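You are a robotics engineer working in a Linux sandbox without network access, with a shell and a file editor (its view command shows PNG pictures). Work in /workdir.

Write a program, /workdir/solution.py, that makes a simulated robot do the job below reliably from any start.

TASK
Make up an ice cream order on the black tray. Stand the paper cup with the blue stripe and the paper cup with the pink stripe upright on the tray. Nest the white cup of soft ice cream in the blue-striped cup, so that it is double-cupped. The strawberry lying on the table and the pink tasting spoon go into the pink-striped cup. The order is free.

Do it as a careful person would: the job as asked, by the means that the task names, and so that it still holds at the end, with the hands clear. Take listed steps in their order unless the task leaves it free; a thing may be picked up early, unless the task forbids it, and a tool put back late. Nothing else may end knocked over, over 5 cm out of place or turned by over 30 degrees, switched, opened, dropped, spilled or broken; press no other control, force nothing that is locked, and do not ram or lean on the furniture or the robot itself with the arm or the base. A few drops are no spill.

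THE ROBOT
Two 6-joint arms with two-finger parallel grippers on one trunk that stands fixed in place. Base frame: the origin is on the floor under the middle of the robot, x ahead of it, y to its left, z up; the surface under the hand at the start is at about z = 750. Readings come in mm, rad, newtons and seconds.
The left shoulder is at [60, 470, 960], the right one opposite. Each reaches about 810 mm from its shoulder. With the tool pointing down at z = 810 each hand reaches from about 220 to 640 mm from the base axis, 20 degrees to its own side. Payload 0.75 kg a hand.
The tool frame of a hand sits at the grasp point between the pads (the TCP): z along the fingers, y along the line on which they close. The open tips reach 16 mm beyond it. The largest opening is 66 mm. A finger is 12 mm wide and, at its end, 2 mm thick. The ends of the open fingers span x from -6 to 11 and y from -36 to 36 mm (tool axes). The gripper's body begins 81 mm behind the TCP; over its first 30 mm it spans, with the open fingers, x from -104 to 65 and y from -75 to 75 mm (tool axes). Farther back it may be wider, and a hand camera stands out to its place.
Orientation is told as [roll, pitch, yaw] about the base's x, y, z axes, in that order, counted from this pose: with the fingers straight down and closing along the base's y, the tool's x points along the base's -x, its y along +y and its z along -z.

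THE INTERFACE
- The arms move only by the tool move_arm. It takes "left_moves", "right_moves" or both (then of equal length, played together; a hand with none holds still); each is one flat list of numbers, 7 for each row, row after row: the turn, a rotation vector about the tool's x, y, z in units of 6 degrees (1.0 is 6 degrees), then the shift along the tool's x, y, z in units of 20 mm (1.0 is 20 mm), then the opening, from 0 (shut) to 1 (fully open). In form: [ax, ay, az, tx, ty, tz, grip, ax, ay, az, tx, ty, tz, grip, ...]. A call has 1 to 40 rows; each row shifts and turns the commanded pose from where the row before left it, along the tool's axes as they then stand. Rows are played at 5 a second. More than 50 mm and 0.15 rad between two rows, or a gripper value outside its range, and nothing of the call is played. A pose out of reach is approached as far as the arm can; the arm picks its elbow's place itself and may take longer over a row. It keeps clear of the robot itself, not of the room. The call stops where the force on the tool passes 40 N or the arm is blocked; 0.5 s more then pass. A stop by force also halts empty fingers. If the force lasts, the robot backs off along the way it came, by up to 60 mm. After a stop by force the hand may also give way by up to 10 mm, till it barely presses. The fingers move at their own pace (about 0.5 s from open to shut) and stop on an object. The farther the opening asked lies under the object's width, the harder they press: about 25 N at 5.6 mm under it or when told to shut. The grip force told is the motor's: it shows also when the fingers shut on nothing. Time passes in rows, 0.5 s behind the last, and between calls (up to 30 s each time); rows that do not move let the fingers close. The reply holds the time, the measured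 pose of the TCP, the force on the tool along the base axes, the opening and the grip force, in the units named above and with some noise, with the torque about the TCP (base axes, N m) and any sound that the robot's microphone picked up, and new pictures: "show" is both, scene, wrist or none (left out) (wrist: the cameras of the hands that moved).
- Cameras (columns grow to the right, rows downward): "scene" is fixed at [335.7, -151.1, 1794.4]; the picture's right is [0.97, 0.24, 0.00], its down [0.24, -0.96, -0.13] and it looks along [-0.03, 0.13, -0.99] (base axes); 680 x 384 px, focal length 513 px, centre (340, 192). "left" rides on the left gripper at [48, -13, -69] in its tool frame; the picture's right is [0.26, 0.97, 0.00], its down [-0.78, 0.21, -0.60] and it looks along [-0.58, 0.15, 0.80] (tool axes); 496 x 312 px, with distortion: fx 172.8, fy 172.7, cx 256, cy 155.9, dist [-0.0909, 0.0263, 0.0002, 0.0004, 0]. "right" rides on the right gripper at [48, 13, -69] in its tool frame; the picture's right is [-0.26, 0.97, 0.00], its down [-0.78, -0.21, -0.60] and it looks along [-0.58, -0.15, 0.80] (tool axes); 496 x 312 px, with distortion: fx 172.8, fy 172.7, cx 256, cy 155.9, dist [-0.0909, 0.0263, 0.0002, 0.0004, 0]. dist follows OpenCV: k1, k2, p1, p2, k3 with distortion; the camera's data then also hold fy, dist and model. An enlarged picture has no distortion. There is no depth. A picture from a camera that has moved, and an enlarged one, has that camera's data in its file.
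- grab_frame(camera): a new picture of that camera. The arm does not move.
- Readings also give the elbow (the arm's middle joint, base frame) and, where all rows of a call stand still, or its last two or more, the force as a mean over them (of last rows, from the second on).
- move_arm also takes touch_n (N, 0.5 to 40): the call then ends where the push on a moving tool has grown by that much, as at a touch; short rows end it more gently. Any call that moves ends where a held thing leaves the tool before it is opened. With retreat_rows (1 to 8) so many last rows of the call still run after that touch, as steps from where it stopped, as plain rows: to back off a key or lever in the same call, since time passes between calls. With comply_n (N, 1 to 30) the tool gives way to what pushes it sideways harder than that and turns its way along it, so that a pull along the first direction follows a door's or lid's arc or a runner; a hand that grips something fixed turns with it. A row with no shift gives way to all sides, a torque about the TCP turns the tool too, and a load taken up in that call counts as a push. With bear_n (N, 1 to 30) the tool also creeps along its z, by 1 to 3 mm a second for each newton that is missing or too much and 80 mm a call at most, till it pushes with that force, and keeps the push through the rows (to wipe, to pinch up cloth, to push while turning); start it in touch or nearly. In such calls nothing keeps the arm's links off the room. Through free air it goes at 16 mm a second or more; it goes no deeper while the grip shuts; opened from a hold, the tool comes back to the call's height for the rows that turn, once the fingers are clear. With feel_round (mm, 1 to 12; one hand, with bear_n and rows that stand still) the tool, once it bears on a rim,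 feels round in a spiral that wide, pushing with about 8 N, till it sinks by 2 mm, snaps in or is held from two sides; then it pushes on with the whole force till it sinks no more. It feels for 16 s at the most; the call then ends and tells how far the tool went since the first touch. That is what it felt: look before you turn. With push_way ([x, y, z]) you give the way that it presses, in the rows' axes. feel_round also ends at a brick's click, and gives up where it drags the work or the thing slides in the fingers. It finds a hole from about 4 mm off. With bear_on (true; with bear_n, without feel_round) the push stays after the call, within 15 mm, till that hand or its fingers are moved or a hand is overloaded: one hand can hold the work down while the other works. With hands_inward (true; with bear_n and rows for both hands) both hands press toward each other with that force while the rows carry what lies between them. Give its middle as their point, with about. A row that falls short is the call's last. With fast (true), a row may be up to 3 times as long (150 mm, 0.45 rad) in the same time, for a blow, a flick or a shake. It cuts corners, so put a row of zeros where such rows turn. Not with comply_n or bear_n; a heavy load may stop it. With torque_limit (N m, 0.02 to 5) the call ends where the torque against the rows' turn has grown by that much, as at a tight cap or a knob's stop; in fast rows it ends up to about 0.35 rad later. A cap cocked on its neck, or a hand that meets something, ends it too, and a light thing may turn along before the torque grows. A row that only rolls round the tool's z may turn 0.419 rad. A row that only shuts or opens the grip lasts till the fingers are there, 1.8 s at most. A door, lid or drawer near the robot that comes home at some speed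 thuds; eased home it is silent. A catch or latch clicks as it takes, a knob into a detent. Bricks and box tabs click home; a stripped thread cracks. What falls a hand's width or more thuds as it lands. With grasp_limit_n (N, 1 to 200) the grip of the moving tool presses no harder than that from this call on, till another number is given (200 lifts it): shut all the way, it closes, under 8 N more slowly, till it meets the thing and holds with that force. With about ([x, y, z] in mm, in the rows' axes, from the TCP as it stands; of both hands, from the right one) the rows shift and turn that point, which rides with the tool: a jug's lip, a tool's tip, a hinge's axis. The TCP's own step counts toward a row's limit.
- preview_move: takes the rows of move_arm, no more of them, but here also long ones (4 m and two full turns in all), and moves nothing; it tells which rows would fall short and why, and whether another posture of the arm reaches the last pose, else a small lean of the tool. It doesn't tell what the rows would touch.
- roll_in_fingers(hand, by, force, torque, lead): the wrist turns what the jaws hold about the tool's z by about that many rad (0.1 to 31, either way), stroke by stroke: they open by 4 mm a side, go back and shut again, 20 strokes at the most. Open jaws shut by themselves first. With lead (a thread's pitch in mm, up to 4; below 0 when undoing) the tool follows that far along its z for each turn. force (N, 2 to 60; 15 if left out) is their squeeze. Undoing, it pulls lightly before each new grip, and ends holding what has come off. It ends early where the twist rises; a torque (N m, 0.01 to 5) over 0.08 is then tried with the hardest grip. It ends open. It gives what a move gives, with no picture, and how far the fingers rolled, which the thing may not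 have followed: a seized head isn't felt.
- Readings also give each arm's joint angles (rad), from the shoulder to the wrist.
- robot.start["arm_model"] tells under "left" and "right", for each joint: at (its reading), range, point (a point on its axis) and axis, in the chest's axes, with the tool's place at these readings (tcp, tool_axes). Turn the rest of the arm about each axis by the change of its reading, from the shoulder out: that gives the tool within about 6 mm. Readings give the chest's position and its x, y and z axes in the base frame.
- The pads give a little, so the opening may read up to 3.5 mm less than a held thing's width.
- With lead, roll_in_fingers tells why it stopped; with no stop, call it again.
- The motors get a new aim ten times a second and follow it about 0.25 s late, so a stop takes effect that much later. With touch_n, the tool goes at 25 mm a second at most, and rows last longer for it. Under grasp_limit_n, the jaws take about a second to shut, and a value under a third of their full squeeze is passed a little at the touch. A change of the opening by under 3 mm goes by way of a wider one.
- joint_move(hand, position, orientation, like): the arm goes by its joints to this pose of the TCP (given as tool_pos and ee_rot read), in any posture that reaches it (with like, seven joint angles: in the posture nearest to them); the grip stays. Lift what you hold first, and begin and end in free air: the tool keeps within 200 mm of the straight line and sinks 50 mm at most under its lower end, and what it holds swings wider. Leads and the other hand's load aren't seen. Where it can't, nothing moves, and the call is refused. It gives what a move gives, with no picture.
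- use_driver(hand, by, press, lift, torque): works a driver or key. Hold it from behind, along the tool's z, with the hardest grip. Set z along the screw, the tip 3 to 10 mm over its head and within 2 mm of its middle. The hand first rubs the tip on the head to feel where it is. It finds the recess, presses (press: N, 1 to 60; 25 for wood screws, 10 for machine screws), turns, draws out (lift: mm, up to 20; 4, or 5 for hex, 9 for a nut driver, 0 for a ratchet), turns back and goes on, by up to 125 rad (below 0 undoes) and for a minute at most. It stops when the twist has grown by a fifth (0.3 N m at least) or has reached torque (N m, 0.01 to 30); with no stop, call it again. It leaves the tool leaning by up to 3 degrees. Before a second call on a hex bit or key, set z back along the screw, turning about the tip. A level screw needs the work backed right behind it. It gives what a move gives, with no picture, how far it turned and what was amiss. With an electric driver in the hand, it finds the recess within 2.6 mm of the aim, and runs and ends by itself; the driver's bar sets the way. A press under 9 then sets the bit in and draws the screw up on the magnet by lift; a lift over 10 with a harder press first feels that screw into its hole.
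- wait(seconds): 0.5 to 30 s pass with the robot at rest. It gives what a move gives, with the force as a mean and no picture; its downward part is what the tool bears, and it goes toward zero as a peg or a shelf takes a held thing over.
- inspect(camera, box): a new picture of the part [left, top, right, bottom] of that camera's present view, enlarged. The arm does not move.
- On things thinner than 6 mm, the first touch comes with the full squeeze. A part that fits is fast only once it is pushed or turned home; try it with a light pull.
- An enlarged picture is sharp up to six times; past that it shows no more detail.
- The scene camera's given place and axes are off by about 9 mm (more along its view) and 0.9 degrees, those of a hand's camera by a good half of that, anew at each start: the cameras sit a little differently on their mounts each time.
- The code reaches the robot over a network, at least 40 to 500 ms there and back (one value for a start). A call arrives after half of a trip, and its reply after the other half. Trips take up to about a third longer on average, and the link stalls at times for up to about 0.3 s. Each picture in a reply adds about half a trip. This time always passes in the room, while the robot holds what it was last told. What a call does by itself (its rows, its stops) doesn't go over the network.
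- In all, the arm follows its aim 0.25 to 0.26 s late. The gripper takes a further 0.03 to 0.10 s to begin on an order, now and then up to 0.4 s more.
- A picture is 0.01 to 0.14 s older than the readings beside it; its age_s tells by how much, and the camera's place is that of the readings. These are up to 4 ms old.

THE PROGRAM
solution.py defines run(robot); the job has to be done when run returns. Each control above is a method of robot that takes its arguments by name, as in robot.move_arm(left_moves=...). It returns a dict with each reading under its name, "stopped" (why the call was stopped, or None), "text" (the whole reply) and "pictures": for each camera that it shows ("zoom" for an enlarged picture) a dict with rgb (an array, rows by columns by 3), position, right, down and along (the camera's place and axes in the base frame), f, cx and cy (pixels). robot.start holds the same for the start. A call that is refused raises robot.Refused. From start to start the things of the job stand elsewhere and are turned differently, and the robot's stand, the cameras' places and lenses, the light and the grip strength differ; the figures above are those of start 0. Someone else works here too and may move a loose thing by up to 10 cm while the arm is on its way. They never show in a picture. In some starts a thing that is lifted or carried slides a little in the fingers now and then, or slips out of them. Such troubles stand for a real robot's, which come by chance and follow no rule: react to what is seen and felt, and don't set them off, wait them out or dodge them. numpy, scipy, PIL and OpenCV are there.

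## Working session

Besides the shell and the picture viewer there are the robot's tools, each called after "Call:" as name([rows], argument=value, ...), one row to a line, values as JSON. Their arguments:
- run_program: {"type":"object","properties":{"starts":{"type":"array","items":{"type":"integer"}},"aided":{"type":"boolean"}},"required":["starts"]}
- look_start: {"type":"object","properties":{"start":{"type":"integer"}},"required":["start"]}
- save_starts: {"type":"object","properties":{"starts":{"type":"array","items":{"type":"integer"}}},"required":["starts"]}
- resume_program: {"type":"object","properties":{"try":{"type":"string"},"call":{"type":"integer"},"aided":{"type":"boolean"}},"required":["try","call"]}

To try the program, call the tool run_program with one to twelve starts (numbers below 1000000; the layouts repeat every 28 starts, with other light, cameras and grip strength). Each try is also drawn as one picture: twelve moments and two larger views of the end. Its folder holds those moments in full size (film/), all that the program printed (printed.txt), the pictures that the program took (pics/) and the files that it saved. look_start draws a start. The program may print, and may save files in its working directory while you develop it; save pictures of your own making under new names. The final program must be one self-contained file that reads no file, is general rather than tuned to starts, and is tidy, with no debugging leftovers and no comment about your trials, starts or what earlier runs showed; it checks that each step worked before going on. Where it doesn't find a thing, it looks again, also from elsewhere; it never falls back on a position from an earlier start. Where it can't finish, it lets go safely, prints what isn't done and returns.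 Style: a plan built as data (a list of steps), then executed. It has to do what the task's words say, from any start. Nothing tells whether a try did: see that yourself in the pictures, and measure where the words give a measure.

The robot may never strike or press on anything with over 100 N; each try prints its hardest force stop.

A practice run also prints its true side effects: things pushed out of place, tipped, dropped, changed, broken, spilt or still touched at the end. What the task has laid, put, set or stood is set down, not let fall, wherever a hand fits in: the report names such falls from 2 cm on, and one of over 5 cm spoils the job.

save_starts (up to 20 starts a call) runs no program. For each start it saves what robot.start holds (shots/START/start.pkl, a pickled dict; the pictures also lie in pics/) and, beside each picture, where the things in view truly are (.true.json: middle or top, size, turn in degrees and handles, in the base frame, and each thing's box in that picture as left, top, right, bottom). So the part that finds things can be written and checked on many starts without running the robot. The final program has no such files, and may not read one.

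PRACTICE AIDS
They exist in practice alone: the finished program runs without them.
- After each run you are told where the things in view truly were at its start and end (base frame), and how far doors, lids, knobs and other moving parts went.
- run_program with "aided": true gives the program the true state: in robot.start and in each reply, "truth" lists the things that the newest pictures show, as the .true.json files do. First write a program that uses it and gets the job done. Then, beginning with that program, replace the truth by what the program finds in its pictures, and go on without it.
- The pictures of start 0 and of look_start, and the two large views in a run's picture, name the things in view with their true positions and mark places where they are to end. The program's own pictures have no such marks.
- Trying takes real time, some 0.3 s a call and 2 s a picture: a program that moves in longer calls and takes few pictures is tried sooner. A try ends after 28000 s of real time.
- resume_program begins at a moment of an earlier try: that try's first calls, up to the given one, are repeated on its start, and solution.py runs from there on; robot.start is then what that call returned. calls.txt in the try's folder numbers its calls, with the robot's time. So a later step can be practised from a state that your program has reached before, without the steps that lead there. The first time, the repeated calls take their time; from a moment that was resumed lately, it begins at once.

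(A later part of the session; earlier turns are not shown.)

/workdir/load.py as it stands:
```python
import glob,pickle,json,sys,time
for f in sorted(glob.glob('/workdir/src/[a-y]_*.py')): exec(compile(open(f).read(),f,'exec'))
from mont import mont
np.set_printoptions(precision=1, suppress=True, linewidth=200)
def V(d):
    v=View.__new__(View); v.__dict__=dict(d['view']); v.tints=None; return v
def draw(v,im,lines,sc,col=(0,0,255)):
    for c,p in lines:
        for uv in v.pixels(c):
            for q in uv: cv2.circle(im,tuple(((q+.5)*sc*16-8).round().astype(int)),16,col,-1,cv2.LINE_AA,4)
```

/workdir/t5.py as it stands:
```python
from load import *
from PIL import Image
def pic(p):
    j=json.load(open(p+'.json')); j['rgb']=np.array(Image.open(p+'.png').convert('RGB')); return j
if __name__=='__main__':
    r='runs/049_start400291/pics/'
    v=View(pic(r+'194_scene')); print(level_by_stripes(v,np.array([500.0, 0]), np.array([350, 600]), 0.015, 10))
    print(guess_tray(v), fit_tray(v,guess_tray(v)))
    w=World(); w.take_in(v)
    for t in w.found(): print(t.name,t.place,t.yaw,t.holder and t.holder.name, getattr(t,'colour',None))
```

```bash
cd /workdir; cat src/i_work.py; cat dev.py; cat tip.py
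```

```text
# Poses for the left hand, mirrored for the right: x, y, z and the heading in which its camera looks.
PARKED = (300, 500, 1050, -0.3)
OVERLOOKS = [(270, 300, 960, -0.65), (470, 260, 970, -0.5), (300, 130, 970, 0.3), (330, 400, 970, 0.2)]
MOVED, MOVED_AT_MOST = 8.0, 100.0


def mirrored(side, station):
    x, y, z, heading = station
    return np.array([x, -SIGN[side] * y, z]), tool_axes(-SIGN[side] * heading, 0)


class Worker:
    """Looks over the table and carries out steps, one arm at a time, with the other one parked."""

    def __init__(self, robot):
        self.robot, self.world, self.stripe_offset = robot, World(), None
        self.arms = {side: Arm(robot, side) for side in SIGN}
        self.busy = self.way_back = self.overview = None

    def way_to(self, arm, tcp, axes):
        path = route(self.world, arm, tcp, axes)
        if path is None:
            path = detour(self.world, arm, tcp, axes)
        if path is None:
            raise Trouble(f"the {arm.side} arm finds no free way to {np.round(tcp)}")
        return path

    def travel(self, arm, tcp, axes):
        arm.follow(self.way_to(arm, tcp, axes))

    def approach(self, arm, thing, tcp, axes, watch):
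        """Travels to a pose near a thing. Where the hand could meet the thing if that had been moved, it goes
        row by row with a look before each. It stops, and returns False, if the thing has left its place."""
        path = self.way_to(arm, tcp, axes)
        places, turned = forward(arm.side, np.vstack([arm.q, path]), arm.lean)
        anywhere = [block._replace(radius=block.radius + MOVED_AT_MOST) for block in thing.blocks() if watch]
        exposed = (clearance(carried(arm.hand(), places + arm.shift, turned), anywhere)[1:] < 8) & (np.diff(places[:, 2]) < 6)
        done = 0
        for row in np.nonzero(exposed)[0]:
            if row and share_shown(arm, thing.marks(), places[row:row + 1] + arm.shift, turned[row]) > 0.6:
                arm.follow(path[done:row])
                done = row
                if not self.in_place(arm, thing):
                    return False
        arm.follow(path[done:])
        arm.settle(tcp, axes, 3, 2)
        return True

    def take_turn(self, arm):
        """Parks every arm but this one."""
        for other in self.arms.values():
            if other.command is None:
                other.jump(*mirrored(other.side, PARKED))
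            elif other is self.busy and other is not arm:
                self.travel(other, *mirrored(other.side, PARKED))
        self.busy = arm

    def scene(self):
        """A picture from the scene camera, with its true pose and without the parts that an arm hides."""
        self.overview = view = View(self.robot.grab_frame(camera="scene")["pictures"]["scene"])
        for arm in self.arms.values():
            for body in arm.bodies():
                view.usable[view.covered_by(body)] = 0
        offset = level_by_stripes(view, np.array([500.0, 0]), np.array([350, 600]), 0.015, 10)
        if self.stripe_offset is None:
            self.stripe_offset = offset
        elif offset is not None:
            view.place[0] += stripe_slip(self.stripe_offset - offset)
        return view

    def enlarged(self, point):
        """The scene camera's view of a point and its surroundings, five times as large."""
        view = self.overview
        size = np.array(view.rgb.shape[1::-1])
        corner = np.clip(view.pixels(point) - size / 10, 0, size * 0.8)
        zoom = View(self.robot.inspect(camera="scene", box=np.append(corner, corner + size / 5).astype(int).tolist())["pictures"]["zoom"])
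        zoom.place, zoom.axes = view.place, view.axes
        return zoom

    def look_at(self, arm, thing, tcp, axes, slant=None):
        """Finds a thing anew with the hand camera, from near a pose and else from farther off. Till then
        the hand keeps clear of wherever the thing may have been moved to."""
        for distance in (130, 230, 320):
            thing.leeway = MOVED_AT_MOST * (thing.holder is self.world["table"] or not arm.held and isinstance(thing, Cup))
            pose = vantage(self.world, arm, thing, tcp, axes, slant or thing.slant, distance)
            path = pose and route(self.world, arm, pose.tcp, pose.axes)
            thing.leeway = 0.0
            if path is not None:
                arm.follow(path)
                if thing.sight(arm.look(self.stripe_offset), self.world, thing.place, MOVED_AT_MOST + 15):
                    return True
        return False

    def glance(self, but):
        """Notes from the scene camera where the things on the table are now."""
        view, world = self.scene(), self.world
        for thing in world.values():
            if thing.stands and thing is not but and thing.holder is world["table"]:
                thing.sight(view, world, thing.place, MOVED_AT_MOST + 15)

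    def align(self, arm, view):
        """Brings the arm's y, which the stripes don't tell, into line with that of the cups already found."""
        for kind in ("empty", "full"):
            misses = [cup.place[1] - foot[1] for cup in self.world.cups()
                      if cup.stands and cup.kind == kind and view.grain(cup.place) < 4.5
                      for foot, _ in cup.sightings(view, cup.place, 22, cup.place[2])[:1] if abs(cup.place[0] - foot[0]) < 8]
            if misses:
                arm.shift[1] += np.median(misses)
                view.place[1] += np.median(misses)
                return

    def survey(self):
        """Finds all things afresh: with the scene camera, then with the hand cameras from more and more places."""
        self.take_turn(None)
        self.world = world = World()
        view = self.scene()
        world.take_in(view)
        berry = world["strawberry"]
        if berry.place is not None and not isinstance(berry.holder, Cup):
            berry.sight(self.enlarged(berry.place), world, berry.place, 30)
        for number, station in enumerate(OVERLOOKS):
            for arm in self.arms.values():
                if world.missing() or not arm.sightings:
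                    self.take_turn(arm)
                    self.travel(arm, *mirrored(arm.side, station))
                    view = arm.look(self.stripe_offset)
                    self.align(arm, view)
                    if number:
                        world.take_in(view)
                    self.tell_cups_apart(arm, view, 650 if number else 480)
                    self.look_into_pink_cup(arm)
                    self.follow_traces(arm, view if number else self.overview)

    def tell_cups_apart(self, arm, view, farthest):
        """Looks at the stripes of the cups on this arm's side."""
        world = self.world
        cups = [cup for cup in [*world.other_cups, world["white cup"]]
                if cup.stands and 0 <= -SIGN[arm.side] * cup.place[1] < farthest]
        for cup in sorted(cups, key=lambda cup: (isinstance(cup, IceCream), abs(cup.place[1]))):
            if world["blue cup"].place is None or world["pink cup"].place is None and cup.kind == "empty":
                if not (view.grain(cup.place) < 2.5 and cup.sight(view, world, cup.place, 20) and cup.colour):
                    self.look_at(arm, cup, *arm.pose, slant=(40, 56))
                world.name_cups()

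    def look_into_pink_cup(self, arm):
        world, pink = self.world, self.world["pink cup"]
        if pink.stands and world.missing(Loose):
            view = self.enlarged(pink.place + 50 * UP)
            for thing in world.missing(Loose):
                thing.sight(view, world, pink.place, 300)
        if pink.stands and world.missing(Loose) and SIGN[arm.side] * pink.place[1] < 60:
            if self.look_at(arm, pink, *arm.pose, slant=(0, 24)):
                view = arm.look(self.stripe_offset)
                for thing in world.missing(Loose):
                    thing.sight(view, world, pink.place, 300)

    def follow_traces(self, arm, view):
        """Looks from above wherever a picture shows the colour of a missing thing, but not its whole shape,
        and wherever a missing cup seems to lie on its side."""
        for thing in [*self.world.missing(Cup), *self.world.missing(Loose)]:
            for place, yaw, _ in thing.traces_in(view, self.world)[:2]:
                if thing.place is None and SIGN[arm.side] * place[1] < 60:
                    thing.place, thing.yaw, thing.holder = place, yaw, self.world.base_at(place)
                    thing.fallen = isinstance(thing, Cup)
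                    if not self.look_at(arm, thing, *arm.pose, slant=(0, 24)):
                        thing.place, thing.fallen, thing.holder = None, False, None

    def in_place(self, arm, thing):
        """Takes a last look at a thing, from where the hand is about to go in."""
        if isinstance(thing, Tray):
            place = thing.place
            seen = thing.sight(self.scene(), self.world, place, 0)
            if np.linalg.norm(thing.place - place) > 3 * MOVED:
                raise Trouble("the tray is no longer where it was")
            return seen and np.linalg.norm(thing.place - place) < 1.5 * MOVED
        return thing is self.world["table"] or thing.shows_in_place(arm.look(self.stripe_offset))

    def close_in(self, arm, thing, choose):
        """Goes in to the pose at a thing that `choose` finds best. It looks on the way, chooses anew if its load
        has slid, and goes back to look again if a look doesn't show the thing in its place. Where the thing
        turns out not to have moved, that look is not trusted a second time."""
        def choice():
            result = choose()
            if result.cost == np.inf:
                raise Trouble(f"the {arm.side} hand can't get at the {thing.name}")
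            return result, result.pose

        arrived = True
        for attempt in range(4):
            before, holder, unmoved = thing.place, thing.holder, False
            if isinstance(thing, (Cup, Loose)):
                _, pose = choice()
                if not (self.look_at(arm, thing, pose.tcp + pose.way_in, pose.axes) and thing.holder is holder):
                    raise Trouble(f"the {thing.name} is no longer where it was")
                unmoved = attempt and np.linalg.norm(thing.place - before) < MOVED
            for _ in range(3):
                (best, pose), grip, aimed_at = choice(), arm.grip, thing.place
                arrived = self.approach(arm, thing, pose.tcp + pose.way_in, pose.axes, watch=arrived or not unmoved)
                self.check_hold(arm)
                if arm.grip is grip or not arrived:
                    break
            if arrived and (self.in_place(arm, thing) or unmoved):
                pose = pose._replace(tcp=pose.tcp + thing.place - aimed_at)
                self.way_back = pose.tcp + pose.way_in, pose.axes
                arm.settle(*self.way_back, 3, 2)
                arm.line(pose.tcp, pose.axes, 9)
                arm.settle(pose.tcp, pose.axes, 1.5, 3)
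                return best._replace(pose=pose)
        raise Trouble(f"the {thing.name} can't be seen in its place")

    def go_out(self, arm, pose):
        self.way_back = pose.tcp + pose.way_out, pose.axes
        arm.line(*self.way_back, 10)
        arm.settle(*self.way_back, 6, 2)
        self.way_back = None

    def carry_out(self, step):
        world, arm = self.world, self.arms[step.side]
        thing, target = world[step.thing], world[step.target]
        self.take_turn(arm)
        arm.free_width = thing.open_width
        arm.open_to(thing.open_width)
        pick = self.close_in(arm, thing, lambda: best_pick(world, arm, step, 0.7))
        thing.grasp(arm, pick.grip)
        arm.held, arm.grip = thing, pick.grip
        self.go_out(arm, pick.pose)
        self.check_hold(arm)
        self.glance(but=thing)
        placing = self.put_down(arm, step)
        world.note_move(thing, target, arm.grip, pick.pose, placing)
        if not (self.look_at(arm, thing, *arm.pose) and thing.holder is target):
            raise Trouble(f"the {thing.name} didn't end up where it should")

    def check_hold(self, arm):
        if arm.held and not arm.holds():
            raise Trouble(f"the {arm.held.name} isn't in the {arm.side} hand")

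    def put_down(self, arm, step):
        thing, target = arm.held, self.world[step.target]
        arm.free_width = thing.width_to_let_go(arm.opening, target)
        pose = self.close_in(arm, target, lambda: best_placing(self.world, arm, step, arm.grip, arm.q)).pose
        arm.held, self.way_back = None, (pose.tcp + pose.way_out, pose.axes)
        thing.release(arm, target)
        self.go_out(arm, pose)
        return pose

    def set_aside(self, arm):
        """Backs out, and sets down on the table what the hand still holds."""
        if arm.held and not arm.holds():
            arm.held = None
        if not arm.held:
            arm.open_to(arm.free_width)
        if self.way_back:
            way_back, self.way_back = self.way_back, None
            arm.line(*way_back, 10)
        if arm.held:
            for spot in free_spots(self.world, arm.held, arm.pose[0]):
                step = Step(arm.side, arm.held.name, "table", spot)
                cost, pose, *_ = best_placing(self.world, arm, step, arm.grip, arm.q)
                if cost < 9 and route(self.world, arm, pose.tcp + pose.way_in, pose.axes) is not None:
                    self.put_down(arm, step)
                    break

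    def let_go(self):
        """After trouble: frees the hand and raises it clear. Tells whether the hand is free."""
        arm = self.busy
        for _ in range(3 if arm else 0):
            try:
                self.set_aside(arm)
                tcp, axes = arm.pose
                arm.line(np.append(tcp[:2], max(tcp[2], TABLE + 150)), axes, 15)
                break
            except Trouble as trouble:
                print(f"While letting go: {trouble}.")
        return not (arm and arm.held)


def run(robot):
    worker, failures = Worker(robot), Counter()
    for _ in range(12):
        step = None
        try:
            worker.survey()
            plan = build_plan(worker.world, worker.arms, [job for job in jobs_left(worker.world) if failures[job] < 4])
            if not plan:
                worker.take_turn(None)
                break
            for step in plan:
                worker.carry_out(step)
        except Trouble as trouble:
            print(f"Trying again: {trouble}.")
            failures[step and step.thing] += 1
            if not worker.let_go():
                break
    for job in jobs_left(worker.world):
        print(f"Not done: the {job} is not in its place ({JOBS[job]}).")


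# ---- development logging ----
import pickle, time, traceback
np.set_printoptions(precision=1, suppress=True, linewidth=220)
import builtins
LOGFILE = open("log.txt", "w")
def print(*a, **k):
    builtins.print(*a, file=LOGFILE, flush=True)
    if a and str(a[0]).startswith(("Trying", "Not done", "While", "wall")): builtins.print(*a)
D = dict(views=[], last=None, n=0, truth=[], log=[])
NAMES = {'blue cup': 'blue striped paper cup', 'pink cup': 'pink striped paper cup', 'white cup': 'small white ice cream cup', 'strawberry': 'strawberry', 'tray': 'serving tray', 'spoon': 'tasting spoon'}
def truth_of(name, near=None):
    c = [t for t in D['truth'] if t['name'] == NAMES.get(name) or name == 'cup' and 'cup' in t['name']]
    if name == 'spoon' and near is None: near = np.array([300, 0, 750])
    if near is not None: c.sort(key=lambda t: np.linalg.norm(np.array(t['centre'][:2]) - near[:2]))
    return c[0] if c else None
class Logged:
    def __init__(s, r): s._r = r; s.start = r.start; s.Refused = r.Refused
    def __getattr__(s, n):
        f = getattr(s._r, n)
        def g(**k):
            rep = f(**k); D['n'] += 1; D['last'] = rep
            if rep.get('pictures'): D['truth'] = rep.get('truth', [])
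            if rep.get('stopped'): print('   !! call', D['n'], n, rep['stopped'][:200])
            for line in rep['text'].split('\n'):
                if 'sound' in line or 'heard' in line or 'thud' in line: print('   !! call', D['n'], line[:200])
            D['log'].append((n, k, {a: b for a, b in rep.items() if a not in ('pictures', 'arm_model')}))
            return rep
        return g
def keep(v, name, **k):
    v.number = len(D['views']); D['views'].append(dict(view={a: b for a, b in v.__dict__.items() if a != 'tints'}, truth=D['truth'], name=f"{len(D['views'])} c{D['n']} {name}", **k))
def patch(cls, name):
    old = getattr(cls, name)
    def deco(f):
        setattr(cls, name, lambda *a, **k: f(old, *a, **k))
    return deco
@patch(Arm, 'look')
def _(old, arm, off):
    n = len(arm.sightings); before = arm.pose[0]; v = old(arm, off)
    keep(v, arm.side, pose=arm.pose, opening=arm.opening, mount=arm.mount, held=arm.held and arm.held.name, grip=arm.held and tuple(arm.grip))
    msg = f"  [{v.number} c{D['n']}] {arm.side} look at tcp {arm.pose[0]} " + (f"corr {arm.pose[0]-before}" if len(arm.sightings) > n else 'NOT LEVELLED')
    if arm.held:
        t = truth_of(arm.held.name, arm.pose[0]); att = arm.pose[1] @ arm.grip.axes.T
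        mid = arm.pose[0] - att @ arm.grip.tcp + att[:, 2] * {'white cup': 54, 'spoon': 0, 'strawberry': 0}.get(arm.held.name, 35.5)
        if t: msg += f" | held {arm.held.name} model-true {mid - t['centre']} tilt {t['tilt']} op {arm.opening} sq {arm.squeeze}"
    print(msg); return v
@patch(Arm, 'holds')
def _(old, arm):
    before = arm.grip; D['snap'] = D['held'] = None; r = old(arm)
    if D['snap'] is None and arm.held.name != 'x': arm.snapshot()
    t = truth_of(arm.held.name, arm.pose[0]); att = arm.pose[1] @ arm.grip.axes.T
    mid = arm.pose[0] - att @ arm.grip.tcp + att[:, 2] * {'white cup': 54, 'spoon': 0, 'strawberry': 0}.get(arm.held.name, 35.5)
    print(f"  [{D['snap'].number} c{D['n']}] holds {arm.held.name}: {r} {D['held']} refit {arm.grip.tcp - before.tcp} turn {np.degrees(angle_between(arm.grip.axes, before.axes)):.0f} op {arm.opening} sq {arm.squeeze} tcp {arm.pose[0]}" + (f" model-true {mid - t['centre']} tilt {t['tilt']} vs {np.degrees(np.arccos(att[2, 2])):.0f}" if t else ''))
    return r
@patch(Arm, 'snapshot')
def _(old, arm):
    v = D['snap'] = old(arm); keep(v, arm.side + ' snap', pose=arm.pose, opening=arm.opening, mount=arm.mount, held=arm.held and arm.held.name, grip=arm.held and tuple(arm.grip)); return v
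@patch(Arm, 'pinch_up')
def _(old, arm, *a, **kw):
    n = len(D['log']); p = arm.pose[0] - arm.read_pose[0]; print('    pinch from', arm.pose[0]); old(arm, *a, **kw)
    for _, k, r in D['log'][n:]: print('       ', r[arm.side + '_tool_pos'] + p, 'F', r[arm.side + '_contact_force'], 'op', r[arm.side + '_opening'], r[arm.side + '_gripper_force'], 't', r['clock'])
@patch(Worker, 'scene')
def _(old, w):
    v = old(w); keep(v, 'scene'); print(f"  [{v.number} c{D['n']}] scene, offset", w.stripe_offset); return v
@patch(Worker, 'enlarged')
def _(old, w, point):
    v = old(w, point); keep(v, 'zoom'); return v
def logged_sight(old, thing, view, world, middle, reach):
    D['score'] = None; before = thing.place; ok = old(thing, view, world, middle, reach)
    t = truth_of(thing.name, thing.place); msg = f"      {thing.name}: " + ('found' if ok else 'NOT FOUND') + f" {D['score']}"
    if ok: msg += f" {thing.place} in {thing.holder and thing.holder.name} {getattr(thing, 'colour', '') if thing.name == 'cup' else ''}" + ('' if before is None else f" moved {np.linalg.norm(thing.place - before):.1f}")
    if ok and t and not isinstance(thing.holder, Cup) or ok and t and isinstance(thing, Cup):
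        msg += f" err {(thing.place - t['centre'])[:2]}"
        if not isinstance(thing, Cup): msg += f" yaw err {(np.degrees(thing.yaw) - t['yaw'] + 90 * isinstance(thing, Tray) + 180) % 360 - 180:.0f}"
    if t and (not ok or t['tilt'] > 3 or isinstance(thing.holder, Cup)): msg += f" true {t['centre']} tilt {t['tilt']} z {t['foot_top_z']}"
    if ok and t and thing.fallen: msg += f" FALLEN {D.get('fallen')} yaw {np.degrees(thing.yaw):.0f} err {thing.place + thing.attitude[:, 2] * (54 if thing.kind == 'full' else 35.5) - t['centre']}"
    print(msg); return ok
for c in (Tray, Cup, Loose): patch(c, 'sight')(logged_sight)
_find_cups, _find_shapes, _fit_tray, _area = find_cups, find_shapes, fit_tray, area_in_cup
def find_cups(*a):
    r = _find_cups(*a); D['score'] = [round(float(c[1]), 2) for c in r[:3]]; return r
def find_shapes(*a):
    r = _find_shapes(*a); D['score'] = [round(float(c[2]), 2) for c in r[:3]]; return r
_ffc = find_fallen_cups
def find_fallen_cups(*a):
    r = _ffc(*a); D['fallen'] = [round(float(c[2]), 2) for c in r[:3]]; print('      fallen search', a[-1], a[2], D['fallen'], [c[0][:2] for c in r[:1]]); return r
def fit_tray(*a):
    r = _fit_tray(*a); D['score'] = round(float(r[1]), 2); return r
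def area_in_cup(*a):
    r = _area(*a); D['score'] = (D['score'], int(r)); return r
@patch(Worker, 'carry_out')
def _(old, w, step):
    print(f"STEP {step.side} {step.thing} -> {step.target} {step.spot} (call {D['n']}, t {D['last'].get('clock')})"); return old(w, step)
@patch(Worker, 'survey')
def _(old, w):
    print(f"SURVEY (call {D['n']})"); old(w); print('   missing', [t.name for t in w.world.missing()], 'left', jobs_left(w.world), 'others', [c.place[:2] for c in w.world.other_cups], 'shift', [a.shift for a in w.arms.values()], 'lean', [np.degrees(Rotation.from_matrix(a.lean).as_rotvec()[:2]) for a in w.arms.values()])
@patch(Arm, 'fingers')
def _(old, arm, width, rows=3, **k):
    r = old(arm, width, rows, **k); tilt = np.degrees(np.arccos(-arm.pose[1][2, 2]))
    print(f"    c{D['n']} fingers {width:.0f}: opening {arm.opening} squeeze {arm.squeeze} tcp {arm.pose[0]} tilt {tilt:.0f} stretch {stretch(arm.q):.0f}"); return r
@patch(Arm, 'settle')
def _(old, arm, tcp, axes, tol, tries):
    e = arm.pose[0] - tcp; old(arm, tcp, axes, tol, tries)
    if np.linalg.norm(arm.pose[0] - tcp) > 1.5 * tol or np.linalg.norm(e) > 7: print(f"    c{D['n']} settle({tol}) {e} -> {arm.pose[0] - tcp}")
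_fhc = fit_held_cup
def fit_held_cup(view, foot, att, *a):
    f, at, s = r = _fhc(view, foot, att, *a); D['held'] = f"s{s:.2f} d{(f - foot) @ att} r{np.degrees(Rotation.from_matrix(att.T @ at).as_rotvec()[:2]).round()}"; return r
_fit_cup = fit_cup
def fit_cup(*a):
    r = _fit_cup(*a); D['fit'] = (r[0] - a[1], round(float(r[1]), 2)); return r
@patch(Worker, 'in_place')
def _(old, w, arm, thing):
    D['fit'] = None; r = old(w, arm, thing); t = truth_of(thing.name, thing.place)
    print(f"      in place {thing.name}: {r} {D['fit']}", t and (thing.place - t['centre'])[:2]); return r
_climb = climb
def climb(*a):
    r = _climb(*a)
    if D.get('rel'):
        t = truth_of('white cup'); arm = D['rel']
        print(f"      [{D['snap'].number} c{D['n']}] release fit {r[1]:.2f} d {r[0] - a[1]} at {r[0]} tcp {arm.pose[0]} sq {arm.squeeze}", t and (t['centre'], t['tilt']))
    return r
@patch(IceCream, 'release')
def _(old, thing, arm, target):
    D['rel'] = arm
    try: return old(thing, arm, target)
    finally: D['rel'] = None
@patch(Cup, 'note_handle')
def _(old, cup, view):
    before = cup.handle; old(cup, view); t = truth_of('spoon', cup.place)
    if cup.handle is not None and t: print(f"      handle end {cup.handle[-1]} {'KEPT' if before is cup.handle else ''} was {None if before is None else before[-1]} middle err {(cup.place + cup.handle[0] - t['centre'])}")
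@patch(Worker, 'approach')
def _(old, w, arm, thing, *a, **k):
    n = len(D['views']); r = old(w, arm, thing, *a, **k); print(f"    approach {thing.name}: {r} looks {len(D['views']) - n} {k}"); return r
_run = run
def run(robot):
    t = time.time()
    for side in SIGN:
        if robot.start[side + '_opening'] < 64 and robot.start[side + '_gripper_force'] < 1:
            r = robot.move_arm(**{side + '_moves': [0, 0, 0, 0, 0, 0, 1] * 5}, show='wrist'); p = robot.start.setdefault('pictures', {}); p.update(r['pictures']); robot.start.update(r); robot.start['pictures'] = p
    for side in SIGN:
        if side not in robot.start.setdefault('pictures', {}): robot.start['pictures'].update(robot.grab_frame(camera=side)['pictures'])
    try: _run(Logged(robot))
    finally:
        pickle.dump(D['views'], open('views.pkl', 'wb')); pickle.dump(D['log'], open('log.pkl', 'wb')); print('wall', round(time.time() - t), 'calls', D['n'])

# practice only: lays cups on their sides
def lay_down(w, name, rng, spot=None):
    world = w.world; thing = world[name]
    spots = free_spots(world, thing, np.array([rng.uniform(330, 520), thing.place[1] * rng.uniform(0, 1)]))
    for sp in spots[:6]:
        cost, steps, _ = cheapest(world, w.arms, [Step(s, name, 'table', sp) for s in SIGN])
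        if steps: break
    step = steps[0]; arm = w.arms[step.side]; w.take_turn(arm); arm.free_width = thing.open_width; arm.open_to(thing.open_width)
    pick = w.close_in(arm, thing, lambda: best_pick(world, arm, step, 0.7)); thing.grasp(arm, pick.grip)
    arm.held, arm.grip = thing, pick.grip; w.go_out(arm, pick.pose)
    for _ in range(80):
        poses = thing.placings(arm.grip, world['table'], step.spot); costs = pose_costs(world, arm, poses, thing.open_width, thing, load=arm.load(), slack=5)
        k = rng.choice(np.nonzero(costs < costs.min() + 4)[0]) if np.isfinite(costs.min()) else None
        pose = best_placing(world, arm, step, arm.grip, arm.q).pose if k is None else chosen(poses, k)
        tcp = pose.tcp + 45 * UP; flat = pose.axes[:, 1 if thing.kind == 'full' else 0] * [1, 1, 0]; flat /= np.linalg.norm(flat)
        if thing.kind == 'empty': flat = np.cross(UP, flat)
        cands = [turn(s * (1.05 if thing.kind == 'full' else 1.0) * flat) @ pose.axes for s in (1, -1)]
        axes = min(cands, key=lambda a: a[2, 2] + 0.01 * rng.normal())
        if np.isfinite(posture_cost(arm.joints(tcp, axes))) and posture_cost(arm.joints(tcp, axes)) < 2 and route(world, arm, tcp, pose.axes) is not None: break
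    w.travel(arm, tcp, pose.axes); arm.line(tcp, axes, 10)
    low = (tcp + arm.load() @ axes.T)[:, 2].min() - TABLE - 4
    arm.line(tcp - low * UP, axes, 10); arm.held = None; arm.open_to(thing.open_width)
    arm.line(arm.pose[0] - 60 * axes[:, 2] + 40 * UP, axes, 8); arm.line(np.append(arm.pose[0][:2], 930), axes, 15)
    thing.place = thing.holder = None
    print('LAID', name, 'call', D['n'])
_survey = Worker.survey
def survey(w):
    _survey(w)
    if not D.get('laid'):
        D['laid'] = True; rng = np.random.default_rng(int(abs(w.robot.start['left_joint angles'][0]) * 1e6 + abs(w.stripe_offset or 0) * 1e3))
        for name in TIPPED(rng): lay_down(w, name, rng)
        AFTER(w); _survey(w)
Worker.survey = survey
def TIPPED(rng): return ([['white cup']] * 6 + [['pink cup'], ['blue cup']])[rng.integers(8)]
def AFTER(w): pass
```

```bash
cd /workdir; grep -n "tray\|Trying\|STEP\|SURVEY\|LAID" runs/063_start331/log.txt | cut -c1-220 | tail -70
```

```text
1:SURVEY (call 0)
3:      tray: found 0.78 [650.6 133.6 754. ] in None  err [0.6 3.6] yaw err -1
23:LAID blue cup call 31
24:SURVEY (call 31)
26:      tray: found 0.78 [652.  133.4 754. ] in None  err [2.  3.4] yaw err -1
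39:STEP left spoon -> pink cup [0.2 1.  0. ] (call 40, t 90.5)
78:STEP left strawberry -> pink cup [ 0.  0. 26.] (call 75, t 160.3)
113:STEP left pink cup -> tray [-36.  26.   0.] (call 112, t 214.4)
129:    approach tray: True looks 0 {'watch': True}
131:    approach tray: True looks 0 {'watch': True}
134:      tray: found 0.61 [648.   89.4 754. ] in None  moved 44.2 err [ -2.  -40.6] yaw err -86
135:Trying again: the tray is no longer where it was.
144:SURVEY (call 149)
146:      tray: found 0.7 [651.  134.2 754. ] in None  err [1.  4.2] yaw err -1
161:STEP left pink cup -> tray [-36.  26.   0.] (call 158, t 288.2)
172:    approach tray: True looks 0 {'watch': True}
175:      tray: found 0.61 [647.6  89.4 754. ] in None  moved 44.9 err [ -2.4 -40.6] yaw err -85
176:Trying again: the tray is no longer where it was.
182:SURVEY (call 181)
184:      tray: found 0.71 [651.2 133.8 754. ] in None  err [1.2 3.8] yaw err -1
199:STEP left pink cup -> tray [-36.  26.   0.] (call 190, t 350.3)
212:    approach tray: True looks 0 {'watch': True}
215:      tray: found 0.61 [648.   89.6 754. ] in None  moved 44.3 err [ -2.  -40.4] yaw err -85
216:Trying again: the tray is no longer where it was.
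222:SURVEY (call 214)
224:      tray: found 0.73 [651.2 134.  754. ] in None  err [1.2 4. ] yaw err -1
239:STEP left pink cup -> tray [-36.  26.   0.] (call 223, t 412.6)
254:    approach tray: True looks 0 {'watch': True}
257:      tray: found 0.61 [648.2  89.8 754. ] in None  moved 44.3 err [ -1.8 -40.2] yaw err -86
258:Trying again: the tray is no longer where it was.
264:SURVEY (call 250)
266:      tray: found 0.75 [650.2 134.6 754. ] in None  err [0.2 4.6] yaw err -1
281:STEP left blue cup -> tray [72.  0.  0.] (call 259, t 477.5)
308:    approach tray: True looks 0 {'watch': True}
310:    approach tray: True looks 0 {'watch': True}
313:      tray: found 0.72 [633.  137.8 754. ] in None  moved 17.5 err [-17.    7.8] yaw err 2
314:      in place tray: False None [-17.    7.8]
315:    approach tray: True looks 0 {'watch': True}
318:      tray: found 0.66 [641.4 132.  754. ] in None  moved 10.2 err [-8.6  2. ] yaw err 7
319:      in place tray: True None [-8.6  2. ]
323:      blue cup: found [0.9] [655.3 197.1 754. ] in tray  moved 8.9 err [2.3 2.1]
324:STEP left white cup -> blue cup [ 0.  0. 26.] (call 303, t 541.0)
347:      blue cup: found [0.77] [657.3 195.7 754. ] in tray  moved 2.4 err [4.3 0.7]
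359:SURVEY (call 344)
361:      tray: found 0.68 [654.2 133.6 754. ] in None  err [3.2 3.6] yaw err -1
362:      white cup: found [0.86] [657.3 199.  754. ] in tray  err [6.3 3. ]
379:Not done: the pink cup is not in its place (tray).
```

```bash
cd /workdir; for s in 320 321 322 323 324 325 326 327 328 329 330 331; do echo "=== $s"; grep -n "Trying\|While\|LAID\|FALLEN\|Not done\|STEP.*white\|!!" runs/063_start$s/log.txt | cut -c1-230 | head -14; done
```

```text
=== 320
29:Trying again: the right arm stopped short: a pose was out of reach.
49:      blue cup: found [0.26] [ 280.4 -212.8  774.2] in table  moved 2.7 err [-35.6   3.2] true [316.0, -216.0, 779.0] tilt 82 z [735.0, 824.0] FALLEN [0.86] yaw 355 err [-0.6  0.2  0.4]
54:      blue cup: found [0.18] [ 281.1 -212.9  774.2] in table  moved 0.7 err [-34.9   3.1] true [316.0, -216.0, 779.0] tilt 82 z [735.0, 824.0] FALLEN [0.83] yaw 355 err [0.1 0.3 0.4]
79:STEP right white cup -> blue cup [ 0.  0. 26.] (call 79, t 143.5)
145:Trying again: the spoon didn't end up where it should.
=== 321
35:LAID white cup call 39
54:      white cup: found [0.17] [ 423.1 -259.8  774.2] in table  moved 1.4 err [ 19.1 -48.8] true [404.0, -211.0, 781.0] tilt 82 z [735.0, 828.0] FALLEN [0.87, 0.27] yaw 119 err [-7.  -2.2  1. ]
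164:STEP right white cup -> blue cup [ 0.  0. 26.] (call 174, t 312.6)
168:      white cup: found [] [ 419.7 -260.   774.2] in table  moved 3.4 err [ 15.7 -49. ] true [404.0, -211.0, 781.0] tilt 82 z [735.0, 828.0] FALLEN [0.99] yaw 119 err [-9.9 -2.1  1. ]
=== 322
34:LAID white cup call 44
52:      white cup: found [0.25] [ 394.7 -168.7  774.2] in table  moved 3.5 err [ 36.7 -37.7] true [358.0, -131.0, 781.0] tilt 82 z [728.0, 835.0] FALLEN [0.78] yaw 129 err [2.8 3.5 1. ]
77:STEP right white cup -> blue cup [ 0.  0. 26.] (call 81, t 162.7)
81:      white cup: found [0.21] [ 390.8 -166.5  774.2] in table  moved 4.5 err [ 32.8 -35.5] true [358.0, -131.0, 781.0] tilt 82 z [728.0, 835.0] FALLEN [0.99] yaw 130 err [-1.8  5.2  1. ]
=== 323
24:Trying again: the left arm stopped short: a pose was out of reach.
201:STEP right white cup -> blue cup [ 0.  0. 26.] (call 216, t 406.5)
=== 324
24:LAID blue cup call 29
72:      blue cup: found [] [ 562.1 -131.4  774.2] in table  moved 3.3 err [27.1 -8.4] true [535.0, -123.0, 779.0] tilt 82 z [732.0, 827.0] FALLEN [0.74] yaw 142 err [-0.7 13.1  0.4]
174:      blue cup: found [] [ 562.  -130.   774.2] in table  moved 1.3 err [27. -7.] true [535.0, -123.0, 779.0] tilt 82 z [732.0, 827.0] FALLEN [0.9] yaw 142 err [-0.8 14.5  0.4]
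182:      blue cup: found [] [ 561.7 -131.8  774.2] in table  moved 1.2 err [26.7 -8.8] true [535.0, -123.0, 779.0] tilt 82 z [732.0, 827.0] FALLEN [0.74] yaw 142 err [-0.8 13.   0.4]
199:STEP right white cup -> blue cup [ 0.  0. 26.] (call 207, t 395.4)
=== 325
37:LAID white cup call 40
56:      white cup: found [0.15] [420.7 -77.6 774.2] in table  moved 9.8 err [ 34.7 -49.6] true [386.0, -28.0, 781.0] tilt 82 z [735.0, 828.0] FALLEN [0.93] yaw 118 err [ 9.7 -2.4  1. ]
80:STEP right white cup -> blue cup [ 0.  0. 26.] (call 77, t 163.6)
84:      white cup: found [] [418.2 -76.1 774.2] in table  moved 2.9 err [ 32.2 -48.1] true [386.0, -28.0, 781.0] tilt 82 z [735.0, 828.0] FALLEN [0.98] yaw 119 err [ 6.7 -1.1  1. ]
=== 326
36:LAID white cup call 40
193:STEP right white cup -> blue cup [ 0.  0. 26.] (call 199, t 357.9)
215:Trying again: the white cup is no longer where it was.
234:STEP right white cup -> blue cup [ 0.  0. 26.] (call 232, t None)
255:Trying again: the white cup is no longer where it was.
274:STEP right white cup -> blue cup [ 0.  0. 26.] (call 263, t None)
281:Trying again: the white cup is no longer where it was.
300:STEP right white cup -> blue cup [ 0.  0. 26.] (call 282, t None)
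307:Trying again: the white cup is no longer where it was.
326:Not done: the white cup is not in its place (blue cup).
=== 327
54:LAID white cup call 60
78:      white cup: found [0.2] [ 376.3 -185.5  774.2] in table  moved 0.6 err [ 35.3 -35.5] true [341.0, -150.0, 781.0] tilt 82 z [728.0, 835.0] FALLEN [0.85] yaw 138 err [-4.2  0.5  1. ]
101:STEP right white cup -> blue cup [ 0.  0. 26.] (call 102, t 186.5)
105:      white cup: found [0.15] [ 374.8 -185.5  774.2] in table  moved 1.5 err [ 33.8 -35.5] true [341.0, -150.0, 781.0] tilt 82 z [728.0, 835.0] FALLEN [1.05] yaw 138 err [-5.7  0.4  1. ]
=== 328
24:LAID pink cup call 32
48:      pink cup: found [] [485.7  70.9 774.2] in table  moved 1.8 err [ 31.7 -22.1] true [454.0, 93.0, 779.0] tilt 82 z [736.0, 822.0] FALLEN [0.79] yaw 152 err [ 0.7 -5.6  0.4]
53:      pink cup: found [] [486.3  69.6 774.2] in table  moved 1.4 err [ 32.3 -23.4] true [454.0, 93.0, 779.0] tilt 82 z [736.0, 822.0] FALLEN [0.73] yaw 151 err [ 1.5 -6.5  0.4]
99:   !! call 102 move_arm stopped in row 13 (left hand): the held thing left the tool; the commanded pose is now the measured one
101:Trying again: the spoon slipped from the left hand.
200:STEP right white cup -> blue cup [ 0.  0. 26.] (call 210, t 453.4)
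=== 329
35:LAID white cup call 38
56:      white cup: found [0.25] [ 450.3 -259.8  774.2] in table  moved 6.0 err [ 31.3 -45.8] true [419.0, -214.0, 781.0] tilt 82 z [735.0, 828.0] FALLEN [0.98, 0.23] yaw 119 err [5.5 1.  1. ]
73:Trying again: the spoon isn't in the right hand.
95:      white cup: found [0.23] [ 450.7 -259.5  774.2] in table  moved 6.3 err [ 31.7 -45.5] true [419.0, -214.0, 781.0] tilt 82 z [735.0, 828.0] FALLEN [0.88, 0.18] yaw 120 err [5.  0.7 1. ]
198:STEP right white cup -> blue cup [ 0.  0. 26.] (call 198, t 355.7)
202:      white cup: found [0.22] [ 448.3 -260.4  774.2] in table  moved 2.6 err [ 29.3 -46.4] true [419.0, -214.0, 781.0] tilt 82 z [735.0, 828.0] FALLEN [1.01] yaw 118 err [4.  0.6 1. ]
=== 330
39:Trying again: the right arm can't reach [501. -90. 912.].
40:While letting go: the right arm can't reach [496. -89. 900.].
41:While letting go: the right arm can't reach [496. -89. 900.].
42:While letting go: the right arm can't reach [496. -89. 900.].
59:      white cup: found [0.2] [446.3 -76.1 774.2] in table  moved 4.8 err [-59.7  12.9] true [506.0, -89.0, 781.0] tilt 82 z [728.0, 835.0] FALLEN [0.84] yaw 350 err [-7.1  3.9  1. ]
179:STEP right white cup -> blue cup [ 0.  0. 26.] (call 196, t 347.0)
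182:      white cup: found [] [447.2 -75.6 774.2] in table  moved 1.0 err [-58.8  13.4] true [506.0, -89.0, 781.0] tilt 82 z [728.0, 835.0] FALLEN [0.83] yaw 348 err [-6.5  2.4  1. ]
=== 331
23:LAID blue cup call 31
37:      blue cup: found [] [450.1  60.1 774.2] in table  moved 2.3 err [ 33.1 -19.9] true [417.0, 80.0, 779.0] tilt 82 z [728.0, 831.0] FALLEN [0.75] yaw 145 err [4.4 0.4 0.4]
135:Trying again: the tray is no longer where it was.
159:      blue cup: found [] [450.1  58.6 774.2] in table  moved 3.6 err [ 33.1 -21.4] true [417.0, 80.0, 779.0] tilt 82 z [728.0, 831.0] FALLEN [0.77] yaw 145 err [ 4.4 -1.1  0.4]
176:Trying again: the tray is no longer where it was.
197:      blue cup: found [] [450.1  58.6 774.2] in table  moved 3.5 err [ 33.1 -21.4] true [417.0, 80.0, 779.0] tilt 82 z [728.0, 831.0] FALLEN [0.76] yaw 144 err [ 4.6 -0.9  0.4]
216:Trying again: the tray is no longer where it was.
237:      blue cup: found [] [450.5  59.6 774.2] in table  moved 2.5 err [ 33.5 -20.4] true [417.0, 80.0, 779.0] tilt 82 z [728.0, 831.0] FALLEN [0.76] yaw 145 err [ 4.7 -0.3  0.4]
258:Trying again: the tray is no longer where it was.
279:      blue cup: found [] [450.1  59.4 774.2] in table  moved 2.9 err [ 33.1 -20.6] true [417.0, 80.0, 779.0] tilt 82 z [728.0, 831.0] FALLEN [0.75] yaw 145 err [ 4.4 -0.3  0.4]
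284:      blue cup: found [] [451.7  59.1 774.2] in table  moved 1.7 err [ 34.7 -20.9] true [417.0, 80.0, 779.0] tilt 82 z [728.0, 831.0] FALLEN [0.68] yaw 145 err [ 6.  -0.6  0.4]
324:STEP left white cup -> blue cup [ 0.  0. 26.] (call 303, t 541.0)
379:Not done: the pink cup is not in its place (tray).
```

```bash
cd /workdir; sed -n 125,136p runs/063_start331/log.txt | cut -c1-200; sed -n 305,320p runs/063_start331/log.txt | cut -c1-200; sed -n 36,75p runs/063_start326/log.txt | cut -c1-220; sed -n 193,216p runs/063_start326/log.txt | cut -c1-220; cat trayt.py; cat trayset.py
```

```text
    c127 fingers 0: opening 4.0 squeeze 12.7 tcp [458.  329.1 818.1] tilt 28 stretch 354
  [44 c129] holds pink cup: True s0.47 d[-1.3 -1.7  1.7] r[0. 0.] refit [0. 0. 0.] turn 0 op 4.0 sq 13.3 tcp [457.  329.1 852.8] model-true [ 3.  -1.6 -2.5] tilt 4 vs 1
  [45 c130] scene, offset 8.17698143352986
      white cup: found [0.42] [ 354.5 -140.4  750. ] in table  moved 0.2 err [2.5 3.6]
    approach tray: True looks 0 {'watch': True}
  [46 c133] holds pink cup: True s0.51 d[-2.6  0.2 -4.7] r[0. 0.] refit [ 2.6 -0.2  4.7] turn 0 op 4.0 sq 13.2 tcp [617.  135.2 853.9] model-true [ 3.6 -1.6 -6.7] tilt 5 vs 0
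    approach tray: True looks 0 {'watch': True}
  [47 c135] holds pink cup: True s0.52 d[0.  0.  0.1] r[0. 0.] refit [0. 0. 0.] turn 0 op 4.0 sq 13.5 tcp [614.4 137.6 858.4] model-true [ 4.  -1.9 -6.4] tilt 5 vs 0
  [48 c136] scene, offset 8.17698143352986
      tray: found 0.61 [648.   89.4 754. ] in None  moved 44.2 err [ -2.  -40.6] yaw err -86
Trying again: the tray is no longer where it was.
  [49 c137] holds pink cup: True s0.52 d[0. 0. 0.] r[0. 0.] refit [0. 0. 0.] turn 0 op 4.0 sq 13.5 tcp [614.4 137.6 858.4] model-true [ 4.  -1.9 -6.4] tilt 5 vs 0
      handle end [41.  -3.8 93.9]  was [41.1  1.  94.5] middle err [1.5 2.7 0.9]
      pink cup: found [0.67] [540.  276.9 750. ] in table  moved 3.2 err [2.  2.9]
      white cup: found [0.43] [ 354.4 -140.4  750. ] in table  moved 0.5 err [2.4 3.6]
    approach tray: True looks 0 {'watch': True}
  [110 c286] holds blue cup: True s0.74 d[ 1.9 -2.   4.5] r[0. 0.] refit [-1.9  2.  -4.5] turn 0 op 3.9 sq 10.2 tcp [632.2 188.8 852.9] model-true [-0.9  2.  -0.5] tilt 10 vs 0
    approach tray: True looks 0 {'watch': True}
  [111 c289] holds blue cup: True s0.89 d[-0.4 -1.2  1.2] r[0. 0.] refit [0. 0. 0.] turn 0 op 3.9 sq 10.6 tcp [631.5 188.2 850.2] model-true [-0.9  2.3 -1.4] tilt 10 vs 0
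  [112 c290] scene, offset 8.17698143352986
      tray: found 0.72 [633.  137.8 754. ] in None  moved 17.5 err [-17.    7.8] yaw err 2
      in place tray: False None [-17.    7.8]
    approach tray: True looks 0 {'watch': True}
  [113 c292] holds blue cup: True s0.91 d[-0.3 -0.9  1.1] r[0. 0.] refit [0. 0. 0.] turn 0 op 3.5 sq 9.9 tcp [611.3 194.8 849.4] model-true [-0.9  2.2 -0.9] tilt 10 vs 1
  [114 c293] scene, offset 8.17698143352986
      tray: found 0.66 [641.4 132.  754. ] in None  moved 10.2 err [-8.6  2. ] yaw err 7
      in place tray: True None [-8.6  2. ]
    c294 settle(3) [-9.3  7.4 -1.1] -> [-0.7 -0.5  1.7]
LAID white cup call 40
SURVEY (call 40)
  [14 c42] scene, offset -17.72881663325955
      tray: found 0.84 [537.  -84.4 754. ] in None  err [-5.   5.6] yaw err -0
      white cup: found [0.32, 0.21] [ 351.5 -213.7  750. ] in table  err [-14.5  34.3] true [366.0, -248.0, 781.0] tilt 82 z [735.0, 828.0]
      spoon: found [0.25] [299.1 -36.7 753. ] in table  err [-2.9  8.3] yaw err -0
      strawberry: found [0.47] [586.7 157.1 765. ] in table  err [-9.3 11.1] yaw err -0
      strawberry: found [0.38] [585.9 157.3 765. ] in table  moved 0.8 err [-10.1  11.3] yaw err -1
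  [16 c45] left look at tcp [269.3 299.1 961.6] corr [-0.1  0.5 -0.3]
  [17 c47] left look at tcp [296.9 282.5 933.3] corr [ 0.2 -0.2  0. ]
      cup: found [0.51] [451.5 182.7 750. ] in table pink moved 0.7 err [-4.5  7.7]
      fallen search blue 620 [] []
  [18 c50] right look at tcp [ 267.3 -299.4  958.2] corr [-1.   0.5 -1.6]
      cup: NOT FOUND [] true [262.0, -158.0, 786.0] tilt 0 z [750.0, 821.0]
  [19 c52] right look at tcp [ 239.3 -274.8  916.2] corr [-0.1 -0.4 -0.2]
      cup: found [0.73] [ 258.4 -149.5  750. ] in table blue moved 0.3 err [-3.6  8.5]
   missing [] left ['spoon', 'strawberry', 'pink cup', 'blue cup', 'white cup'] others [] shift [array([-0.9,  9.9,  0.6]), array([-10. ,   4.2,   1.2])] lean [array([-0.1, -0. ]), array([0. , 0.3])]
STEP left pink cup -> table [360.  60.   0.] (call 52, t 98.4)
    c55 fingers 24: opening 24.2 squeeze 0.1 tcp [ 300.3  499.9 1054.2] tilt 1 stretch 378
  [20 c57] left look at tcp [399.6 162.2 871.9] corr [ 0.1  2.7 -0.7]
      pink cup: found [0.88, 0.21, 0.21] [384.1 157.4 750. ] in table  moved 71.9 err [-4.9  8.4]
    approach pink cup: True looks 0 {'watch': True}
  [21 c59] left look at tcp [350.9 165.9 861.2] corr [-0.7  0.3 -0.1]
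      in place pink cup: True (array([ 0.9,  0.2, -0.3]), 0.84) [-4.   8.7]
    c64 fingers 0: opening 2.6 squeeze 13.9 tcp [351.9 167.5 818.1] tilt 9 stretch 407
  [22 c66] holds pink cup: True s0.76 d[ 1.1 -1.9  0.8] r[0. 0.] refit [0. 0. 0.] turn 0 op 2.6 sq 14.8 tcp [352.1 167.1 855.4] model-true [-1.6  9.6 -0.5] tilt 1 vs 0
  [23 c67] scene, offset -17.72881663325955
      blue cup: found [0.78] [ 258.2 -149.4  750. ] in table  moved 0.2 err [-3.8  8.6]
      white cup: NOT FOUND [0.32] true [366.0, -248.0, 781.0] tilt 82 z [735.0, 828.0]
      spoon: found [0.24] [299.1 -36.7 753. ] in table  moved 0.0 err [-2.9  8.3] yaw err 0
      strawberry: found [0.47] [586.7 157.  765. ] in table  moved 0.8 err [-9.3 11. ] yaw err -0
    approach table: True looks 0 {'watch': True}
  [24 c69] holds pink cup: True s0.75 d[ 1.  -1.6  0.2] r[0. 0.] refit [0. 0. 0.] turn 0 op 2.7 sq 14.4 tcp [331.4  80.6 851.1] model-true [-1.5  9.4 -0.9] tilt 1 vs 0
      in place table: True None None
    c74 fingers 24: opening 23.9 squeeze 0.1 tcp [332.   80.9 820.5] tilt 8 stretch 460
  [25 c77] left look at tcp [334.6  48.7 882.3] corr [ 0.1  0.6 -0.1]
      pink cup: found [0.86] [358.4  61.2 750. ] in table  moved 2.5 err [-3.6 10.2]
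STEP right spoon -> pink cup [ 0.2 -1.   0. ] (call 77, t 146.7)
    c80 fingers 26: opening 25.8 squeeze 0.1 tcp [ 301.6 -498.2 1049.4] tilt 0 stretch 384
  [26 c82] right look at tcp [291.1 -43.2 816.3] corr [ 0.1 -1.3 -0.8]
STEP right white cup -> blue cup [ 0.  0. 26.] (call 199, t 357.9)
    c201 fingers 66: opening 66.0 squeeze 0.1 tcp [ 448.2 -181.   961.6] tilt 8 stretch 508
  [69 c203] right look at tcp [ 342.1 -148.   911.1] corr [-0.2 -0.1 -0.2]
      white cup: NOT FOUND [0.23] true [366.0, -248.0, 781.0] tilt 82 z [735.0, 828.0]
  [70 c205] right look at tcp [ 291.1 -124.9  909.2] corr [0.2 0.  0.1]
      white cup: found [0.26] [ 332.4 -199.   750. ] in table  moved 23.8 err [-33.6  49. ] true [366.0, -248.0, 781.0] tilt 82 z [735.0, 828.0]
  [71 c207] right look at tcp [ 293.5 -126.4  890.7] corr [-0.2  0.4 -0.4]
      in place white cup: False (array([-0.2, -0.4, -1.5]), 0.38) [-33.6  49. ]
    approach white cup: False looks 1 {'watch': True}
  [72 c209] right look at tcp [ 311.6 -134.2  913.6] corr [-0.4  0.5  1.2]
      white cup: NOT FOUND [0.23] true [366.0, -248.0, 781.0] tilt 82 z [735.0, 828.0]
  [73 c211] right look at tcp [301.2 -98.5 908.7] corr [0.  0.2 0.1]
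      white cup: found [0.28] [ 336.1 -189.4  750. ] in table  moved 10.3 err [-29.9  58.6] true [366.0, -248.0, 781.0] tilt 82 z [735.0, 828.0]
  [74 c213] right look at tcp [ 303.2 -102.3  893. ] corr [-0.5  0.2  0.2]
      in place white cup: False (array([-0.4, -0.2, -2.8]), 0.44) [-29.9  58.6]
    approach white cup: False looks 1 {'watch': True}
  [75 c215] right look at tcp [ 315.3 -126.   913.8] corr [ 0.  -0.1  0.2]
      white cup: NOT FOUND [0.23] true [366.0, -248.0, 781.0] tilt 82 z [735.0, 828.0]
  [76 c217] right look at tcp [ 311.7 -109.6  930.8] corr [-0.   0.1  0.1]
      white cup: NOT FOUND [0.27] true [366.0, -248.0, 781.0] tilt 82 z [735.0, 828.0]
  [77 c219] right look at tcp [ 204.  -108.3  999. ] corr [ 0.  -0.1  0.4]
      white cup: NOT FOUND [0.25] true [366.0, -248.0, 781.0] tilt 82 z [735.0, 828.0]
Trying again: the white cup is no longer where it was.
SURVEY (call 220)
from load import *
S=pickle.load(open('trayset.pkl','rb')); res=[]
for d in S:
    v=V(d); g=guess_tray(v); p,s=fit_tray(v,g); e=p-d['true']; e[2]=np.degrees((e[2]+np.pi/2)%np.pi-np.pi/2)
    res.append((s,np.hypot(*e[:2]),np.hypot(*(g-d['true'])[:2])))
    if np.hypot(*e[:2])>9 or abs(e[2])>3 or s<0.55: print(d['name'],f'{s:.2f}',e,'guess',(g-d['true'])[:2], 'true score %.2f'%fit_tray(v,d['true'])[1])
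res=np.array(res); print(len(res),np.percentile(res[:,0],[0,5,25,50,75]).round(2).tolist(),np.percentile(res[:,2],[50,90,99,100]))
from load import *
import os
out=[]
for p in sorted(glob.glob('runs/*/views.pkl')):
    try: D=pickle.load(open(p,'rb'))
    except Exception as e: continue
    sc=[d for d in D if d['name'].endswith('scene') and d.get('truth')]
    for d in sc[1::2]+sc[-1:]:
        t=[t for t in d['truth'] if t['name']=='serving tray']
        if t and 'matrix' in d['view']: out.append(dict(view={k:v for k,v in d['view'].items()},true=np.array([*t[0]['centre'][:2],np.radians(t[0]['yaw']+90)]),name=p.split('/')[1]+' '+d['name']))
print(len(out))
from t5 import pic
for r in sorted(glob.glob('runs/04[3-59]_*')):
    ps=sorted(glob.glob(r+'/pics/*_scene.png'))
    vs=[View(pic(p[:-4])) for p in (ps[1],ps[-1])]
    for v in vs: level_by_stripes(v,np.array([500.0, 0]), np.array([350, 600]), 0.015, 10)
    pose,s=fit_tray(vs[0],guess_tray(vs[0]))
    out.append(dict(view=vs[1].__dict__,true=pose,name=r.split('/')[1]+' last'))
print(len(out)); pickle.dump(out,open('trayset.pkl','wb'))
```

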